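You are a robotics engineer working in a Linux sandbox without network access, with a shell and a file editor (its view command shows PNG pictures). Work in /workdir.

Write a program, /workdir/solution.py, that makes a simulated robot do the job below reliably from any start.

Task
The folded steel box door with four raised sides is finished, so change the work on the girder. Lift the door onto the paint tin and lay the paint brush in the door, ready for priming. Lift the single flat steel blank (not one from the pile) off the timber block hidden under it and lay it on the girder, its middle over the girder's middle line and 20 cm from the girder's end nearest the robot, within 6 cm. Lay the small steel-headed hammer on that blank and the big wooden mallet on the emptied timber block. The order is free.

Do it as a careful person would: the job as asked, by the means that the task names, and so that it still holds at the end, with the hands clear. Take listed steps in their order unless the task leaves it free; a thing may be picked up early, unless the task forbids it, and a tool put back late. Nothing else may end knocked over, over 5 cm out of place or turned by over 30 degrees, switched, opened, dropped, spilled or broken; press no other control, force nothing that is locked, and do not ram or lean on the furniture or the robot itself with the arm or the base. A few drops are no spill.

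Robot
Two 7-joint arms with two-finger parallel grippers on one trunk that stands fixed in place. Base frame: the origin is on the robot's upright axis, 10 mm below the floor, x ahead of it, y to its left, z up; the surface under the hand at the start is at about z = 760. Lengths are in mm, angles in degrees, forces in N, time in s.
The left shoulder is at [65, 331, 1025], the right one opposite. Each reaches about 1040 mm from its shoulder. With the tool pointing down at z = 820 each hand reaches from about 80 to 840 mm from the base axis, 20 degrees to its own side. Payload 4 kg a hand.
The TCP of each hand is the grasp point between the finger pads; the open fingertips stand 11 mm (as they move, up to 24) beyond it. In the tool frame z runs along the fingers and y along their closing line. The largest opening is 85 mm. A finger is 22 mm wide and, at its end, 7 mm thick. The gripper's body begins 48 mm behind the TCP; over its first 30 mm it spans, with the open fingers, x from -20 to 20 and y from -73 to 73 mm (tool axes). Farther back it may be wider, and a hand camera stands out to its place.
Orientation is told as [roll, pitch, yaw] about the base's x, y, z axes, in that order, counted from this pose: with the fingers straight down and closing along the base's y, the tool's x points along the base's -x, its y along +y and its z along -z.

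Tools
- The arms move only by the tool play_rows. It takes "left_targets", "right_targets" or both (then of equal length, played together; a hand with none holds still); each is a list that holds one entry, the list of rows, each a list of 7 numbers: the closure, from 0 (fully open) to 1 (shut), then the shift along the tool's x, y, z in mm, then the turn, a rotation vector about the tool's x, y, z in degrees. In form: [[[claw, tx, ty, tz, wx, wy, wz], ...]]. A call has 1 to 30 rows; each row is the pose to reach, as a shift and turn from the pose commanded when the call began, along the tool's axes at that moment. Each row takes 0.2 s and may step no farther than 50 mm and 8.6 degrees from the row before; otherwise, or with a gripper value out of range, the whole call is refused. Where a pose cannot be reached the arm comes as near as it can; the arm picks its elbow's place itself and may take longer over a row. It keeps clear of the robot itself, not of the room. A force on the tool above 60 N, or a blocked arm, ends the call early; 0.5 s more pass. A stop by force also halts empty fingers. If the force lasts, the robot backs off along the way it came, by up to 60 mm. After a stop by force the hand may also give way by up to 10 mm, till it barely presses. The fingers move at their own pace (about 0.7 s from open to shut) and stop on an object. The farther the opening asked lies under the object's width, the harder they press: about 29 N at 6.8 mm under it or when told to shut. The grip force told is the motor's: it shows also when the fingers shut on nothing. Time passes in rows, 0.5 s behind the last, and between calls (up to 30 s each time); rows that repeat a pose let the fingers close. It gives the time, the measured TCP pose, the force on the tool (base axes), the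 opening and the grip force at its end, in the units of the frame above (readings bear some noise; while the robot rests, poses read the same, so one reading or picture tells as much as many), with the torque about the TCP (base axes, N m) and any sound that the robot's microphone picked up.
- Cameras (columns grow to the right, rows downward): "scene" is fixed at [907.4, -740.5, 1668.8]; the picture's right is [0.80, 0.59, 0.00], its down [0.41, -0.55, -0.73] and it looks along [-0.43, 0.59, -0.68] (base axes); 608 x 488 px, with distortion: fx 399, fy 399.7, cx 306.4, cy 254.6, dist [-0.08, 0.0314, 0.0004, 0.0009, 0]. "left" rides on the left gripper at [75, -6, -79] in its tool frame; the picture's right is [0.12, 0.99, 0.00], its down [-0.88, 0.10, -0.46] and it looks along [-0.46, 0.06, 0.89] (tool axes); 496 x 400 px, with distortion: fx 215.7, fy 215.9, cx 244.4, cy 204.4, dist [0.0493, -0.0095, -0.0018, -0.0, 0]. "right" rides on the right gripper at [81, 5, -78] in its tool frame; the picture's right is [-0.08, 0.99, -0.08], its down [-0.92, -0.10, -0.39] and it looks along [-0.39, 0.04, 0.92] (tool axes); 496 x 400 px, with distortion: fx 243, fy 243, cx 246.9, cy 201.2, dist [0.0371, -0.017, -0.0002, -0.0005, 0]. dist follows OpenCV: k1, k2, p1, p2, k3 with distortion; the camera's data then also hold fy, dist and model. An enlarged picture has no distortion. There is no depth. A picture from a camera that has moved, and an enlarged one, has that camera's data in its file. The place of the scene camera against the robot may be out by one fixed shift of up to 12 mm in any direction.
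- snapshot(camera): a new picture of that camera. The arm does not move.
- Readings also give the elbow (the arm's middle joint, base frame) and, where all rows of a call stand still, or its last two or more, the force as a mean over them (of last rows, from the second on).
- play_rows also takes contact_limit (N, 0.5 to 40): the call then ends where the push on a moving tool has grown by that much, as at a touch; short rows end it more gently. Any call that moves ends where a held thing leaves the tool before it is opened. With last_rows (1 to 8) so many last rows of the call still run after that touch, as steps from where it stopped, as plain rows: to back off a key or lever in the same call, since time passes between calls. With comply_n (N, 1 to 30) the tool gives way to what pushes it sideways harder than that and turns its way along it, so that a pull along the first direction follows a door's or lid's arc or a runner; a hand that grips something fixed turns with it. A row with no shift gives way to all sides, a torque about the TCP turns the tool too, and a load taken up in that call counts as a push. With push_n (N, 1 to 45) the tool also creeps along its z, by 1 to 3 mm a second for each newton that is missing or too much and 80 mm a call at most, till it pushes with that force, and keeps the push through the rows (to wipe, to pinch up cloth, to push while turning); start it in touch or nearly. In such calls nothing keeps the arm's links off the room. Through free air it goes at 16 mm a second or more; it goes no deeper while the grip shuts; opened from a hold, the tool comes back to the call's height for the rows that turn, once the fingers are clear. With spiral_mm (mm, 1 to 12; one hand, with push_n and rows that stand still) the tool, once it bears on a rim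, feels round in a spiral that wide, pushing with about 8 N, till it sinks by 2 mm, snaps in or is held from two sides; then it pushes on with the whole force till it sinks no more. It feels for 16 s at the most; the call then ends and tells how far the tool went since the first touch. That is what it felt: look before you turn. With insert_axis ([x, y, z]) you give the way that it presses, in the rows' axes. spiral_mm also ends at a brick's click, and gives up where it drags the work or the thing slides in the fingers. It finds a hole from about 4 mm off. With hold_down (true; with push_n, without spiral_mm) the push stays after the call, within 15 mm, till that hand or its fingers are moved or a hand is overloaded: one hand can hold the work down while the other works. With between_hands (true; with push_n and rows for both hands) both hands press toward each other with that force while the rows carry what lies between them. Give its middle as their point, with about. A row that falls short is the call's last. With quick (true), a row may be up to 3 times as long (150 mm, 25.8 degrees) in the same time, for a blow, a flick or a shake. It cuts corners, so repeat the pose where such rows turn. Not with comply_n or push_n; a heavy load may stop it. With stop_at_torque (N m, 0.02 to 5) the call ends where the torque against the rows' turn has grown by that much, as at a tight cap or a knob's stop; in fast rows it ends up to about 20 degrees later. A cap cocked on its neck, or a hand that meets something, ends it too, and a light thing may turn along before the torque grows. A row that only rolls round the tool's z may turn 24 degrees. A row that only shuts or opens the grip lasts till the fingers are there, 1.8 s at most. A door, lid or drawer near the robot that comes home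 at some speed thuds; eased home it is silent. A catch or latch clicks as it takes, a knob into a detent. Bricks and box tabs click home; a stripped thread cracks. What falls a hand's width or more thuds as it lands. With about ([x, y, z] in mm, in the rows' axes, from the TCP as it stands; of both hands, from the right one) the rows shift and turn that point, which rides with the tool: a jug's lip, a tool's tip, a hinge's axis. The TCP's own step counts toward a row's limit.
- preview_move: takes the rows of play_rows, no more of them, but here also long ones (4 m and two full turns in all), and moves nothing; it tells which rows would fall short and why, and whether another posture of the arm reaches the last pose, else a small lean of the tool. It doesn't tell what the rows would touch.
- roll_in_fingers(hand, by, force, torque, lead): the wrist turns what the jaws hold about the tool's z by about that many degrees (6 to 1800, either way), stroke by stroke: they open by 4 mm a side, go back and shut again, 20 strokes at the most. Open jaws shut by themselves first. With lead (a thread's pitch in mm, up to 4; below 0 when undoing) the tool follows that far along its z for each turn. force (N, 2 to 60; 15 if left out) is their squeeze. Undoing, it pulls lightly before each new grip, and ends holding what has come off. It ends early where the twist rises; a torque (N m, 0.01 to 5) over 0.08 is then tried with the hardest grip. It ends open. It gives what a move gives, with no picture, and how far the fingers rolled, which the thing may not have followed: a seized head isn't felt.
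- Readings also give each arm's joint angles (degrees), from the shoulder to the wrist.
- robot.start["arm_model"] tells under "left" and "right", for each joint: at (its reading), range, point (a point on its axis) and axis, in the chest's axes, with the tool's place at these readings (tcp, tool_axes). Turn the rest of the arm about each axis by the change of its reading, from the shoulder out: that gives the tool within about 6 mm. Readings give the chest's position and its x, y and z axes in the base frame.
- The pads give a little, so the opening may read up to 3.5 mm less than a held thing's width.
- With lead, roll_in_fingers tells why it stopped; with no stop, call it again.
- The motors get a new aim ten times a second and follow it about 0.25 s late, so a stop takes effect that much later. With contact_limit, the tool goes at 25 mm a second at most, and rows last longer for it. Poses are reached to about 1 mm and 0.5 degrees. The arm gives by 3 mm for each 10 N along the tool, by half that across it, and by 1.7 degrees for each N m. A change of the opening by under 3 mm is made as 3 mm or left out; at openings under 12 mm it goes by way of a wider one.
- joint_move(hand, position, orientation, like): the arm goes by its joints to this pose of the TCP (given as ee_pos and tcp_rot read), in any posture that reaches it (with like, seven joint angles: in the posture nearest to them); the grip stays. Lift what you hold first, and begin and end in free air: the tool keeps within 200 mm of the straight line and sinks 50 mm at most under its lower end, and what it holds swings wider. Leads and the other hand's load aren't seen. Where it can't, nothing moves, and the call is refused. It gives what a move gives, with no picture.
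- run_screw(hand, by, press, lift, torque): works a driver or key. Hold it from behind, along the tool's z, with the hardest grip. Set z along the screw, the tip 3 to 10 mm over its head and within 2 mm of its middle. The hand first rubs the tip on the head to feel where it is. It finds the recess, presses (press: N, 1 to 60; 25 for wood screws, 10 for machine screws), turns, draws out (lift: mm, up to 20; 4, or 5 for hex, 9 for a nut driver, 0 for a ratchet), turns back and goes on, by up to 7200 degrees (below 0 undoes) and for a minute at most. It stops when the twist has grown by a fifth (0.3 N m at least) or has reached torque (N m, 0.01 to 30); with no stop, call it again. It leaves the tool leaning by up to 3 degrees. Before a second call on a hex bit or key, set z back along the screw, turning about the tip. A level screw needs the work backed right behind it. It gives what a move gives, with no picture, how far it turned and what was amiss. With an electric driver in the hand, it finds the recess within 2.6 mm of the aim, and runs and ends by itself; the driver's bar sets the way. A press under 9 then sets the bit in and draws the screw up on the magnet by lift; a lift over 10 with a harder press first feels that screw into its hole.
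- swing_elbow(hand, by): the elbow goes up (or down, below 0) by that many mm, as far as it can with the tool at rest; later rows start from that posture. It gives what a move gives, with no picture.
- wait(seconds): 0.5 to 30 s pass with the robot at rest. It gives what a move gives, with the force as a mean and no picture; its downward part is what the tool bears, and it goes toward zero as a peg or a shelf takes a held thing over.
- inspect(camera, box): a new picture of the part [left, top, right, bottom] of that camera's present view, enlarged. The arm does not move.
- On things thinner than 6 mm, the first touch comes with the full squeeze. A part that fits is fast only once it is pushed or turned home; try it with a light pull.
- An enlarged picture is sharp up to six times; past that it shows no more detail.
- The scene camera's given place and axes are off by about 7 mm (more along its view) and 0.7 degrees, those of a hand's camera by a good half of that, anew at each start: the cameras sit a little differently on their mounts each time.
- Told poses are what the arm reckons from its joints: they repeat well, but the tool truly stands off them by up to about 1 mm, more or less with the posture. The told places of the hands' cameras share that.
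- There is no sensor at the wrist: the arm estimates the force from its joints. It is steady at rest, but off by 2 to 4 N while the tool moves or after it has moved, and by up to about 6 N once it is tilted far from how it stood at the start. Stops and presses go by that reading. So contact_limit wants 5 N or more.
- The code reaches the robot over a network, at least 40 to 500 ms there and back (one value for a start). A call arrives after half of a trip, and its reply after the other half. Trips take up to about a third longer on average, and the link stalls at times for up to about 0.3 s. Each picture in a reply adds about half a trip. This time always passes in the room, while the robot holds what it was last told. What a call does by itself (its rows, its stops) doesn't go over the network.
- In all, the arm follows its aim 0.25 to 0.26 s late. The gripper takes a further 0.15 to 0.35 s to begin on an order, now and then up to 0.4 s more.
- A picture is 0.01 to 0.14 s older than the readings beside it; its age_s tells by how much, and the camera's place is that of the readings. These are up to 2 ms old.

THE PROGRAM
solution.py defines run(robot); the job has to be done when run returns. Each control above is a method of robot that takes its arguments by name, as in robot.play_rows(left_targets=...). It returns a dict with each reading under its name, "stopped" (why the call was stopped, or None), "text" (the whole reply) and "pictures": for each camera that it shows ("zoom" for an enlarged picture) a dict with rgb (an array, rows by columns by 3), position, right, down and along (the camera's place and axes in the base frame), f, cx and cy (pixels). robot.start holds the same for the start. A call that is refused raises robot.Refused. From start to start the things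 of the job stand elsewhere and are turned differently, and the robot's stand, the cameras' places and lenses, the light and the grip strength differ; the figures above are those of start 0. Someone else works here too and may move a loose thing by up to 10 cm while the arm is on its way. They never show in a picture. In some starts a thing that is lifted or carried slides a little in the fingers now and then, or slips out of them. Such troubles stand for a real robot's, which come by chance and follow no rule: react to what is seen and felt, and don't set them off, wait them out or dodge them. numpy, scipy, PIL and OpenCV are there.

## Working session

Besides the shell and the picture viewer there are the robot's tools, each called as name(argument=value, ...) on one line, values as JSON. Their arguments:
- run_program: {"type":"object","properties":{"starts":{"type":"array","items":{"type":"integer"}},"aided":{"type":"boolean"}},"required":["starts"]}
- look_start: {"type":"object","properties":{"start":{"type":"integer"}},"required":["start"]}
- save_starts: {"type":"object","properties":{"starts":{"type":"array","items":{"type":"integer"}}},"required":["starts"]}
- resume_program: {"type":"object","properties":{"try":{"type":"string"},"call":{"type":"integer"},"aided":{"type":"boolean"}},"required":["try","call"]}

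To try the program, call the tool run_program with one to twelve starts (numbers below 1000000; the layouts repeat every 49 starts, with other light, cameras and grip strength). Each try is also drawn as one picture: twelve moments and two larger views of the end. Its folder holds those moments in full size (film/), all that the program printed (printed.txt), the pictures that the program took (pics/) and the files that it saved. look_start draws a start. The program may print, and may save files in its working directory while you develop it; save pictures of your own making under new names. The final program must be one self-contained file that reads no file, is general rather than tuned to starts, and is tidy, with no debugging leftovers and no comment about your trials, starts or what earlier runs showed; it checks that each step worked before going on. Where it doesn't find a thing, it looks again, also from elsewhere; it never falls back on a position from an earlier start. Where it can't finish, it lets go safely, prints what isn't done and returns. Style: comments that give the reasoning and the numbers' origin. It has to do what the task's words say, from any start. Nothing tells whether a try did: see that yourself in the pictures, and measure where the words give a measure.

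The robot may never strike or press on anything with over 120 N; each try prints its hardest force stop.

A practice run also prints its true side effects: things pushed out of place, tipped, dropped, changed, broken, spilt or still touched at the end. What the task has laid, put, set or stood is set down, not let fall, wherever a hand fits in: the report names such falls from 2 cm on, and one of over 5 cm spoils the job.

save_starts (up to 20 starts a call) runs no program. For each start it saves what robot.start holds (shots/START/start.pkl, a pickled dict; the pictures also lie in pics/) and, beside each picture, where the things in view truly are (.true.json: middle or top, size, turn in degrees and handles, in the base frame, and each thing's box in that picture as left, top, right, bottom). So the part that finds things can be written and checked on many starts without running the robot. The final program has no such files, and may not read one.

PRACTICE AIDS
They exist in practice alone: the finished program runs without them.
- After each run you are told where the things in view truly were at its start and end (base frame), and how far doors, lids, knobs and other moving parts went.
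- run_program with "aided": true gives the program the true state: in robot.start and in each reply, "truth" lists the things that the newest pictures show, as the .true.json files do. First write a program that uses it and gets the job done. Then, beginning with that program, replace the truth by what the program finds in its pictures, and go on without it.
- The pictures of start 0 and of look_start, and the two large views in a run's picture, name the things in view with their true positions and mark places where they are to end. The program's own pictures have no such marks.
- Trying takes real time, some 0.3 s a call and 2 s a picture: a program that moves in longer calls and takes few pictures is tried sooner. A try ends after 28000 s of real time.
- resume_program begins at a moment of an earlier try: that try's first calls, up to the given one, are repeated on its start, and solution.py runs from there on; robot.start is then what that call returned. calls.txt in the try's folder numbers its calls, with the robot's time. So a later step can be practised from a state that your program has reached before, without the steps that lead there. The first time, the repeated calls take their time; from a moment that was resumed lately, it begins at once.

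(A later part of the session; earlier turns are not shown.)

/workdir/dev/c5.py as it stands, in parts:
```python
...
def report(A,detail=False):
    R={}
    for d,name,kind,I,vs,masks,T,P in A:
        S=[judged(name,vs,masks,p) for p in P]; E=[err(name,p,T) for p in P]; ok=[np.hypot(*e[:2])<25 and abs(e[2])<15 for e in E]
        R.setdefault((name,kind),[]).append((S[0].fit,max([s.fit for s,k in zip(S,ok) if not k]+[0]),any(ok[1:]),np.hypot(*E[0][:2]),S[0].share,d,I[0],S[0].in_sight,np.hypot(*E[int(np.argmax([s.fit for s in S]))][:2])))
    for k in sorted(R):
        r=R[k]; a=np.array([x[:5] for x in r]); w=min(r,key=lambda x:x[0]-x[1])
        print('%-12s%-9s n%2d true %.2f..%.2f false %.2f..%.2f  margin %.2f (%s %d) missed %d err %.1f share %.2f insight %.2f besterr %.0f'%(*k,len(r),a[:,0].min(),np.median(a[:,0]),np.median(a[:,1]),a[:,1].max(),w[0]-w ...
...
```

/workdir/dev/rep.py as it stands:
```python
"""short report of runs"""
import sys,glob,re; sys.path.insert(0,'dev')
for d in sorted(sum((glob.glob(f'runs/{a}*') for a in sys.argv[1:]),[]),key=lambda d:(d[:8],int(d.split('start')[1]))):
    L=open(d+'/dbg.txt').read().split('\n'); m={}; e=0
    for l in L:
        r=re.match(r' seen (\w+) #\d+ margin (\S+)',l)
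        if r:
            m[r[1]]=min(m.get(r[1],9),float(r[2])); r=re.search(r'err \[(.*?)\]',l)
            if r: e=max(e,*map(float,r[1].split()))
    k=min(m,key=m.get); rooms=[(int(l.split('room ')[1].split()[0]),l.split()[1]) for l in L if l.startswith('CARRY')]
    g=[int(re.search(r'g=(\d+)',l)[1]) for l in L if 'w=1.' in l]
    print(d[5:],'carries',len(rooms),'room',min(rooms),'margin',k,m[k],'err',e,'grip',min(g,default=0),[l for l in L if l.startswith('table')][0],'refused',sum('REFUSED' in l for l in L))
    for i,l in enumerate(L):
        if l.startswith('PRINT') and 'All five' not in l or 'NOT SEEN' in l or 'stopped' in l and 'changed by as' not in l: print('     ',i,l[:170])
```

```bash
cd /workdir
p(){ echo "== $1"; sed -n "$2p" runs/018_start$1/dbg.txt | cut -c1-135; }; p 103 8,18; p 103 30,40; p 103 68,80;  p 103 288,304; p 105 8,18; p 105 38,54
```

```text
== 103
CARRY brush to door room 49 right goal [665.  -2. 937.] cpu 17
  confirm brush #13 fit 0.86 share 1.00 in_sight 0.88 [1. 0. 1.]
  confirm brush #14 fit 0.84 share 0.93 in_sight 0.87 [1. 0. 0.]
   c39 t=102 r p=[345, -2, 793] F=[0, -1, 1] w=0.0 g=27 stopped in row 1 (right hand): the force on the tool passed its limit 
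PRINT While moving the brush: the fingers did not shut on it.
   truth moved paint brush [377.0, 5.0, 766.0] [425.0, 49.0, 766.0] -170.0 0
  find brush #16 fit 0.09 share 1.00 in_sight 0.09 [7. 0. 9.]
 seen brush #16 margin 0.28 [425.  49. 759.] -170 err [0. 0. 1.] tilt 0
CARRY brush to door room 25 right goal [665.  -2. 937.] cpu 21
  confirm brush #17 fit 0.91 share 0.87 in_sight 0.95 [0. 0. 1.]
  confirm brush #18 fit 0.90 share 0.88 in_sight 0.93 [1. 1. 0.]
== 103
 seen brush #21 margin 0.29 [663.  -4. 937.] -169 err [0. 1. 1.] tilt 0
  find tin #23 fit 0.64 share 0.84 in_sight 0.66 [0. 1. 1.]
 seen tin #23 margin 0.26 [ 814. -435.  759.] -2 err [1. 2. 1.] tilt 0
CARRY door to tin room 24 left right goal [ 814. -435.  917.] cpu 40
  confirm door #25 fit 0.14 share 0.60 in_sight 0.12 [7. 8. 6.]
PRINT While moving the door: the door is no longer where it was seen.
  find door #27 fit 0.10 share 0.71 in_sight 0.11 [ 6.  1. 10.]
 seen door #27 margin 0.15 [921. -77. 936.] 165 err [2. 2. 1.] tilt 0
  find brush #29 fit 0.87 share 0.97 in_sight 0.88 [0. 1. 1.]
 seen brush #29 margin 0.27 [664.  -4. 937.] -169 err [0. 1. 0.] tilt 0
  find tin #31 fit 0.64 share 0.84 in_sight 0.67 [0. 0. 1.]
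== 103
   c153 t=424 r p=[428, 256, 1136] F=[-2, 0, -2] w=1.2 g=28 
   c154 t=430 l p=[530, 123, 1135] F=[5, -1, 0] w=1.2 g=28 
   c154 t=430 r p=[590, -171, 1139] F=[-4, 2, -1] w=1.2 g=28 
   c155 t=434 l p=[529, 125, 972] F=[5, -1, 2] w=1.2 g=27 
   c155 t=434 r p=[597, -169, 972] F=[-6, -2, -1] w=1.2 g=28 
   c156 t=439 l p=[528, 123, 950] F=[4, 0, 4] w=1.2 g=27 stopped in row 19 (right hand): the force on the tool changed by as mu
   c156 t=439 r p=[595, -170, 952] F=[-6, -2, 0] w=1.2 g=28 stopped in row 19 (right hand): the force on the tool changed by as mu
   c157 t=441 l p=[526, 123, 970] F=[4, 3, -1] w=1.2 g=28 
   c157 t=441 r p=[593, -170, 970] F=[-3, -4, -3] w=1.2 g=27 
   c158 t=445 l p=[527, 124, 951] F=[2, 4, 4] w=1.2 g=27 stopped in row 18 (left hand): the force on the tool changed by as muc
   c158 t=445 r p=[595, -169, 952] F=[-3, -5, 2] w=1.2 g=28 stopped in row 18 (left hand): the force on the tool changed by as muc
   c159 t=447 l p=[527, 123, 968] F=[0, 4, -3] w=1.2 g=28 
   c159 t=447 r p=[594, -171, 968] F=[-2, -6, -3] w=1.6 g=28 
== 103
  find mallet #90 fit 0.81 share 0.84 in_sight 0.87 [1. 1. 0.]
 seen mallet #90 margin 0.21 [349. 316. 759.] -94 err [1. 1. 1.] tilt 5
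CARRY mallet to block room 57 left goal [513. 385. 926.] cpu 186
  confirm mallet #91 fit 0.42 share 0.38 in_sight 0.66 [6. 2. 1.]
  confirm mallet #92 fit 0.37 share 0.55 in_sight 0.43 [2. 2. 0.]
PRINT While moving the mallet: the mallet is no longer where it was seen.
  find mallet #94 fit 0.83 share 0.84 in_sight 0.88 [0. 1. 0.]
 seen mallet #94 margin 0.23 [350. 315. 759.] -93 err [0. 0. 1.] tilt 5
CARRY mallet to block room 57 left goal [513. 385. 926.] cpu 187
   c482 t=1454 l p=[346, 259, 800] F=[2, -1, 1] w=70.0 g=0 stopped in row 6 (left hand): the force on the tool changed by as much
PRINT While moving the mallet: the move was stopped: stopped in row 6 (left hand): the force on the tool changed by as much as was aske
  find mallet #96 fit 0.83 share 0.84 in_sight 0.88 [1. 0. 0.]
 seen mallet #96 margin 0.23 [350. 317. 759.] -93 err [1. 0. 1.] tilt 5
CARRY mallet to block room 68 left goal [513. 385. 926.] cpu 188
   c499 t=1500 l p=[346, 257, 797] F=[2, -2, 1] w=26.4 g=34 
   c500 t=1507 l p=[347, 257, 1083] F=[4, -1, -9] w=26.4 g=34 
   c501 t=1508 l p=[346, 257, 1122] F=[2, -2, -8] w=26.4 g=34 
== 105
CARRY brush to door room 52 right goal [728. -58. 924.] cpu 19
  confirm brush #13 fit 0.81 share 1.00 in_sight 0.83 [1. 0. 0.]
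  confirm brush #14 fit 0.79 share 1.00 in_sight 0.81 [1. 0. 1.]
   c40 t=122 r p=[417, -130, 772] F=[0, 1, 1] w=50.8 g=27 
   c41 t=124 r p=[417, -130, 826] F=[2, 0, -3] w=36.0 g=1 stopped in row 7 (right hand): the held thing left the tool; the comma
   c42 t=126 r p=[417, -129, 788] F=[-1, 0, 16] w=0.0 g=18 
   c43 t=127 r p=[417, -129, 788] F=[1, 2, 4] w=0.0 g=22 stopped in row 2 (right hand): the force on the tool changed by as muc
PRINT While moving the brush: the move was stopped: stopped in row 7 (right hand): the held thing left the tool; the commanded pose is 
   truth moved paint brush [422.0, -166.0, 754.0] [416.0, -168.0, 754.0] 98.0 0
  find brush #16 fit 0.80 share 1.00 in_sight 0.80 [0. 6. 3.]
 seen brush #16 margin 0.20 [ 416. -169.  746.] 98 err [0. 0. 1.] tilt 0
== 105
   c96 t=299 r p=[846, -197, 954] F=[2, 3, 3] w=2.3 g=23 
   c97 t=301 l p=[626, 83, 1003] F=[2, -3, -8] w=2.9 g=28 
   c97 t=301 r p=[846, -197, 998] F=[0, 3, -3] w=2.3 g=23 
   truth moved folded box door [730.0, -57.0, 923.0] [730.0, -57.0, 966.0] -91.0 0
   truth moved paint brush [728.0, -56.0, 932.0] [728.0, -56.0, 975.0] 164.0 0
  support tin #28 fit 0.38 share 0.08 in_sight 1.00 [2. 7. 0.]
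   c99 t=306 l p=[716, -326, 992] F=[1, 1, -6] w=2.9 g=23 
   c99 t=306 r p=[756, -683, 997] F=[4, 0, -3] w=2.9 g=23 
   c100 t=313 l p=[626, 61, 1016] F=[-1, 1, -8] w=2.9 g=28 
   c100 t=313 r p=[840, -225, 1003] F=[3, -2, 0] w=3.2 g=24 
   c101 t=315 l p=[626, 82, 971] F=[-2, 2, -6] w=3.2 g=28 
   c101 t=315 r p=[847, -198, 973] F=[2, -3, 7] w=3.2 g=24 
   c102 t=317 l p=[627, 82, 968] F=[-1, 0, -7] w=3.2 g=28 stopped in row 4 (right hand): the force on the tool changed by as muc
   c102 t=317 r p=[848, -198, 974] F=[2, 0, 2] w=3.2 g=24 stopped in row 4 (right hand): the force on the tool changed by as muc
PRINT While moving the door: the left hand fell short by 12 mm and 0 degrees.
   truth moved folded box door [730.0, -57.0, 966.0] [731.0, -57.0, 923.0] -91.0 0
   truth moved paint brush [728.0, -56.0, 975.0] [729.0, -56.0, 932.0] 164.0 0
```

```bash
cd /workdir; for s in 100 104 109; do echo == $s; n=$(grep -n "CARRY mallet" runs/018_start$s/dbg.txt | tail -1 | cut -d: -f1); sed -n "$n,$((n+13))p" runs/018_start$s/dbg.txt | cut -c1-135; done; echo; grep -n "door" runs/018_start103/dbg.txt | head -16 | cut -c1-135
```

```text
== 100
CARRY mallet to block room 57 left goal [633. 317. 928.] cpu 41
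  confirm mallet #42 fit 0.83 share 0.73 in_sight 0.92 [1. 0. 0.]
  confirm mallet #43 fit 0.54 share 0.39 in_sight 0.80 [3. 1. 1.]
   c167 t=467 l p=[320, 198, 799] F=[2, -2, -1] w=26.5 g=41 
   c168 t=474 l p=[320, 197, 1085] F=[1, -2, -10] w=26.5 g=41 
   c169 t=476 l p=[319, 198, 1123] F=[0, -1, -8] w=26.5 g=40 
   c170 t=481 l p=[506, 331, 1123] F=[2, -1, -8] w=26.5 g=41 
   truth moved wooden mallet [327.0, 260.0, 791.0] [555.0, 326.0, 1155.0] 174.0 40
  support block #44 fit 0.18 share 0.22 in_sight 0.05 [12.  1.  5.]
   c172 t=486 l p=[566, 324, 984] F=[0, -1, -2] w=26.5 g=41 
   c173 t=489 l p=[575, 324, 972] F=[-1, -3, -6] w=26.5 g=41 stopped in row 13 (left hand): the force on the tool changed by as muc
   truth moved wooden mallet [555.0, 326.0, 1155.0] [625.0, 315.0, 960.0] 172.0 9
   truth moved wooden mallet [625.0, 315.0, 960.0] [617.0, 313.0, 961.0] 171.0 9
  find mallet #46 fit 0.54 share 0.91 in_sight 0.57 [11.  5.  6.]
== 104
CARRY mallet to block room 53 left goal [472. 604. 925.] cpu 48
  confirm mallet #49 fit 0.65 share 0.48 in_sight 0.84 [1. 0. 0.]
  confirm mallet #50 fit 0.56 share 0.45 in_sight 0.71 [7. 1. 1.]
   c199 t=541 l p=[327, 446, 798] F=[0, -1, 3] w=26.5 g=35 
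   c200 t=548 l p=[326, 446, 1083] F=[0, -1, -9] w=26.5 g=35 
   c201 t=550 l p=[328, 447, 1123] F=[0, 0, -10] w=26.5 g=35 
   c202 t=555 l p=[599, 608, 1122] F=[-1, -2, -8] w=26.5 g=35 
   truth moved wooden mallet [334.0, 507.0, 790.0] [542.0, 607.0, 1134.0] 1.0 17
  support block #51 fit 0.25 share 0.00 in_sight 0.00 [0. 0. 0.]
   c204 t=560 l p=[537, 606, 982] F=[2, -1, -1] w=26.5 g=34 
   c205 t=563 l p=[529, 607, 968] F=[0, 0, -3] w=26.5 g=35 stopped in row 16 (left hand): the force on the tool changed by as muc
   truth moved wooden mallet [542.0, 607.0, 1134.0] [488.0, 598.0, 960.0] 5.0 9
   truth moved wooden mallet [488.0, 598.0, 960.0] [493.0, 597.0, 960.0] 6.0 8
  find mallet #53 fit 0.43 share 0.85 in_sight 0.54 [5. 9. 7.]
== 109
CARRY mallet to block room 51 left goal [472. 471. 912.] cpu 46
   c196 t=612 l p=[324, 312, 784] F=[0, 1, 2] w=26.2 g=32 
   c197 t=619 l p=[322, 314, 1070] F=[0, -2, -9] w=26.2 g=32 
   c198 t=621 l p=[324, 313, 1109] F=[-2, -2, -9] w=26.2 g=32 
   c199 t=627 l p=[597, 478, 1111] F=[0, -1, -8] w=26.2 g=32 
   truth moved wooden mallet [320.0, 371.0, 776.0] [540.0, 474.0, 1111.0] 4.0 6
  support block #48 fit 0.25 share 0.00 in_sight 0.00 [0. 0. 0.]
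   c201 t=633 l p=[536, 476, 969] F=[0, -1, -2] w=26.2 g=32 
   c202 t=636 l p=[527, 473, 956] F=[0, -2, -3] w=26.2 g=32 stopped in row 14 (left hand): the force on the tool changed by as muc
   truth moved wooden mallet [540.0, 474.0, 1111.0] [490.0, 464.0, 946.0] 8.0 8
   truth moved wooden mallet [490.0, 464.0, 946.0] [499.0, 462.0, 947.0] 9.0 8
  find mallet #50 fit 0.33 share 0.86 in_sight 0.39 [5. 9. 6.]
 seen mallet #50 margin 0.02 [494. 463. 922.] 8 err [5. 2. 3.] tilt 8
   truth moved wooden mallet [499.0, 462.0, 947.0] [518.0, 458.0, 949.0] 12.0 7

1: seen door #12 margin 0.30 [665.  -2. 936.] 177 err [2. 1. 0.] tilt 0
8:CARRY brush to door room 49 right goal [665.  -2. 937.] cpu 17
16:CARRY brush to door room 25 right goal [665.  -2. 937.] cpu 21
22:   truth moved folded box door [667.0, -1.0, 935.0] [897.0, -72.0, 935.0] -101.0 0
24:  support door #19 fit 0.34 share 0.21 in_sight 0.60 [ 0. 11.  1.]
27:   truth moved folded box door [897.0, -72.0, 935.0] [923.0, -76.0, 935.0] -105.0 0
33:CARRY door to tin room 24 left right goal [ 814. -435.  917.] cpu 40
34:  confirm door #25 fit 0.14 share 0.60 in_sight 0.12 [7. 8. 6.]
35:PRINT While moving the door: the door is no longer where it was seen.
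36:  find door #27 fit 0.10 share 0.71 in_sight 0.11 [ 6.  1. 10.]
37: seen door #27 margin 0.15 [921. -77. 936.] 165 err [2. 2. 1.] tilt 0
42:CARRY door to tin room 27 left right goal [ 814. -435.  917.] cpu 60
43:  confirm door #33 fit 0.79 share 0.68 in_sight 0.90 [1. 2. 1.]
44:  confirm door #35 fit 0.75 share 0.54 in_sight 0.93 [1. 2. 1.]
49:   truth moved folded box door [923.0, -76.0, 935.0] [923.0, -78.0, 980.0] -105.0 0
57:   truth moved folded box door [923.0, -78.0, 980.0] [816.0, -436.0, 916.0] -116.0 0
```

```bash
cd /workdir && wc -l src/*.py && cat mk.sh
```

```text
  292 src/p1_base.py
  258 src/p2_plan.py
  179 src/p2b_tools.py
   44 src/p3a_views.py
  163 src/p3b_pictures.py
  187 src/p3c_match.py
  149 src/p3d_eyes.py
  192 src/p4_arms.py
  230 src/p5_job.py
 1694 total
#!/bin/bash
cd /workdir
cat src/p*.py > solution.py
if [ "$1" = spy ]; then cat dev/spy.py >> solution.py; fi
python -c "import ast;ast.parse(open('solution.py').read())" && wc -l solution.py
```

```bash
cd /workdir && cat src/p5_job.py
```

```text
# ---------------------------------------------------------------- the job
# support: what it is to end on. after: the step that has to be done before. in_the_way: the tool that it may shut in.
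# held: the openings that show a good grip (empty fingers read 0; the pads give by up to 3.5 mm). load: N that each hand
# still bears when the thing is about to land.
Step = namedtuple("Step", "words support after in_the_way held load")
# The order is free. The brush goes in first, while the door still lies firmly on the girder.
STEPS = {"brush": Step("the brush in the door", "door", None, None, (15, 57), 1),
         "door": Step("the door on the tin", "tin", None, "hammer", (0.5, 13), 5),
         "blank": Step("the blank on the girder", "girder", "door", "mallet", (0.5, 13), 5),
         "hammer": Step("the hammer on the blank", "blank", "blank", None, (17, 31), 3),
         "mallet": Step("the mallet on the timber block", "block", "blank", None, (17, 33), 3)}
EASY = 18.0                # room that is worth no detour to improve on
HOPELESS = -25.0           # room at which the hand would surely touch, or fall short
ATTEMPTS = 6


class Job:
    def __init__(self, robot):
        self.arms = Arms(robot)
        self.eyes = Eyes(self.arms)
        self.things = self.eyes.things
        self.false_alarms = set()      # things that seemed moved from close by, but proved not to be
        self.failed = {name: [] for name in STEPS}      # holds with which an arm touched something or fell short
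        self.edge = None

    def work(self):
        self.eyes.look_round()
        # The table's edge runs square to the girder, and each tool has its weight over the table.
        self.edge = min((seen_from(self.things["girder"], weight_of(name, self.things[name]))[0, 3]
                         for name in TOOLS if name not in self.eyes.doubtful), default=0)
        for name in STEPS:
            self.step(name)
        # A later step may have disturbed an earlier one, so each is looked at once more, and mended if need be.
        self.eyes.doubtful.update(STEPS)
        for name in STEPS:
            self.step(name)

    def done(self, name):
        """Whether the thing was last seen where the task wants it."""
        support = STEPS[name].support
        if name not in self.things or {name, support} & self.eyes.doubtful:
            return False
        T = self.things[name]
        if name == "blank":       # 15 of the 60 mm allowed are kept for errors of sight
            return distance(T, self.things["girder"] @ shift(BLANK_FROM_END, 0, TRESTLE))[0] < 45
        return bearing(self.things, name, T, support) > 20

    def step(self, name):
        """Carry and look until the thing is seen in its place."""
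        step = STEPS[name]
        if step.after and not self.done(step.after):
            return
        try:
            for _ in range(ATTEMPTS):
                self.eyes.settle(step.support)
                self.eyes.settle(name)
                if self.done(name):
                    return
                if name == "door" and bearing(self.things, name, self.things[name], "tin") < 0:
                    self.eyes.look_at("tin")      # it was last seen a good while ago, and the door will hide it
                self.attempt(*self.next_carry(name))
        except Setback as setback:
            print(f"Cannot get {step.words}: {setback}.")

    def attempt(self, name, carry, support):
        """One carry, and a look at what came of it."""
        before, moved = dict(self.things), None
        riders = [tool for tool in TOOLS if name in TOPS and bearing(before, tool, before[tool], name) > 0]
        try:
            self.carry(name, carry, support)
        except Setback as setback:
            print(f"While moving the {name}: {setback}.")
            moved = setback.moved
            if setback.hindered:
                self.failed[name].append(carry.holds)
        for tool in riders:
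            self.things[tool] = self.things[name] @ seen_from(before[name], before[tool])
        self.eyes.doubtful.update({name, moved or name, *riders})
        for thing in (moved or name, name, *riders):
            self.eyes.settle(thing)
        if moved and apart(moved, before[moved], self.things[moved]).max() < 5:
            self.false_alarms.add(moved)

    def plan(self, name, things):
        if name == "door":
            return choose_door_carry(things, self.failed[name])
        if name == "blank":
            return plan_blank(things, self.failed[name])
        return plan_tool(name, things, *TOOL_GOALS[name](things), self.failed[name])

    def next_carry(self, name):
        """What to carry next for this step, how, and onto what.

        The sheets overhang their supports. A tool that would be hard to take from under one is first put aside."""
        carry, tool = self.plan(name, self.things), STEPS[name].in_the_way
        if tool and tool not in self.eyes.doubtful and self.things[tool][2, 3] < self.eyes.table + 10:
            after = {**self.things, "blank": self.things["girder"] @ shift(BLANK_FROM_END, 0, TRESTLE), name: carry.goal}
            after.pop("brush")
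            later = self.plan(tool, after)
            if later.room < EASY:
                aside = plan_tool(tool, self.things, *parking_goals(tool, self.edge, self.things, after), self.failed[tool])
                if min(aside.room, self.plan(tool, {**after, tool: aside.goal}).room) > later.room + 5:
                    return tool, aside, None
        if carry.room < HOPELESS:
            raise Setback(f"no hand can get at the {name} and take it there")
        return name, carry, STEPS[name].support

    def check_unmoved(self, name, hands, **options):
        if name not in self.false_alarms and self.eyes.has_moved(name, hands, **options):
            raise Setback(f"the {name} is no longer where it was seen", moved=name)

    def holding(self, name, hands):
        least, most = STEPS[name].held
        return [hand for hand in hands if least <= self.arms.width(hand) <= most]

    def take(self, name, holds, opening):
        """Bring the hands into their grips and shut them. On any trouble they come out the way they went in."""
        arms, table = self.arms, self.eyes.table
        for hand in HANDS:
            if hand not in holds or hand == "right" and len(holds) == 2:
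                arms.rest(hand, table)
        for hand, hold in holds.items():
            arms.travel(hand, hold.approach[0], table, hold.posture)
        arms.set_opening(holds, opening)
        try:
            self.check_unmoved(name, holds)
            arms.creep({hand: hold.approach[1:-1] for hand, hold in holds.items()})
            if name != "blank":      # level cameras see the sheet edge on
                self.check_unmoved(name, holds)
            arms.creep({hand: hold.approach[-1:] for hand, hold in holds.items()})
            arms.set_opening(holds, 0)
            if len(self.holding(name, holds)) < len(holds):
                raise Setback("the fingers did not shut on it")
        except Setback:
            arms.set_opening(holds, opening)
            passed = min(leg_at(hold.approach, arms.pose(hand)) for hand, hold in holds.items())
            arms.follow({hand: hold.approach[passed::-1] for hand, hold in holds.items()}, 10)
            raise

    def carry(self, name, carry, support):
        """Take the thing, carry it and set it down. If that fails on the way, it is put back where it lay."""
        arms, holds, way = self.arms, carry.holds, carry.way
        opening = TOOLS[name].opening if name in TOOLS else SHEET_OPENING
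        self.take(name, holds, opening)
        grips = {hand: seen_from(way[0], arms.pose(hand)) for hand in holds}
        try:
            self.take_across(name, way, grips, support)
            self.set_down(name, *way[-2:], grips)
        except Setback:
            self.take_back(name, carry, grips, opening)
            raise
        self.things[name] = lying(*carry.goal[:2, 3], (carry.goal @ shift(MALLET_HEAD))[2, 3], yaw_of(carry.goal))
        if distance(way[-1], carry.goal)[0] > 1:      # the right hand draws the door the rest of the way
            self.let_go({"left": [way[-1] @ T for T in holds["left"].retreat]}, opening)
            arms.bear([way[-1], carry.goal], {"right": grips["right"]}, 5)
            holds = {"right": holds["right"]}
        self.let_go({hand: [carry.goal @ T for T in hold.retreat] for hand, hold in holds.items()}, opening)

    def let_go(self, ways, opening):
        self.arms.set_opening(ways, opening)
        self.arms.follow({hand: way[:1] for hand, way in ways.items()}, 6)
        if any(len(way) > 1 for way in ways.values()):
            self.arms.follow({hand: way[1:] for hand, way in ways.items()}, 20)

    def take_across(self, name, way, grips, support):
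        """Lift slowly, go across and come down to just over the goal, minding the grip and the support."""
        def go(poses, step):
            stopped = self.arms.bear(poses, grips, step)
            if len(self.holding(name, grips)) < len(grips):
                raise Setback("it slipped out of the fingers")
            self.arms.expect({hand: poses[-1] @ grip for hand, grip in grips.items()}, stopped)

        first, last = np.flatnonzero(way[:, 2, 3] > way[:, 2, 3].max() - 1)[[0, -1]]
        go(way[:first + 1], 10)
        if name == "door":        # later it hides the tin
            self.check_unmoved(support, ["right"], tolerance=10, held={name: way[first]})
        go(way[first:last + 1], 25)
        if name in TOOLS and support:
            self.check_unmoved(support, grips, tolerance=12, held={name: way[last]})
        go(way[last:-1], 10)

    def set_down(self, name, over, goal, grips):
        """Lower the thing until it is felt to bear, which has to be at about the expected height."""
        hand, grip = next(iter(grips.items()))
        under = shift(z=-10 if name == "blank" else -18) @ goal
        for _ in range(2):
            # At 1.7 mm a row the arm's lag adds 2 mm, or 7 N, to the push.
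            touched = self.arms.bear([over, goal, under], grips, 1.7, contact_limit=7 + STEPS[name].load)
            height = (self.arms.pose(hand) - goal @ grip)[2, 3]
            if height < 12:
                # The blank gives too softly for a touch to be felt, but the girder cannot have gone.
                if touched or name == "blank":
                    return
                raise Setback("nothing was felt under it")
            self.arms.bear([shift(z=height) @ goal, over], grips, 5)
        raise Setback(f"it met something {height:.0f} mm over its place", hindered=True)

    def take_back(self, name, carry, grips, opening):
        """Go back along the way and let go where the thing lay. A hand that has lost its tool only opens and rises."""
        arms, way, holding = self.arms, carry.way, self.holding(name, grips)
        hand = (holding or list(grips))[0]
        here = arms.pose(hand) @ np.linalg.inv(grips[hand])
        if not holding and here[2, 3] > way[0, 2, 3] + 15 and name != "blank":
            arms.set_opening(grips, opening)
            self.things[name] = lying(*here[:2, 3], way[0, 2, 3], yaw_of(here))
            return
        arms.bear([here, *way[leg_at(way, here):0:-1], shift(z=10) @ way[0]], grips, 15)
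        arms.bear([shift(z=10) @ way[0], way[0]], grips, 1.7, contact_limit=7 + STEPS[name].load)
        self.let_go({hand: hold.approach[-2::-1] for hand, hold in carry.holds.items()}, opening)

    def finish(self):
        """Take the hands clear, and say what is not done."""
        for hand in HANDS:
            try:
                self.arms.rest(hand, self.eyes.table)
            except Setback as setback:
                print(f"The {hand} hand is not back at rest: {setback}.")
        undone = [step.words for name, step in STEPS.items() if not self.done(name)]
        print("Not done: " + "; ".join(undone) + "." if undone else "All five things are seen in their places.")


def run(robot):
    job = Job(robot)
    try:
        job.work()
    except Setback as setback:
        print(f"Cannot go on: {setback}.")
    job.finish()
```

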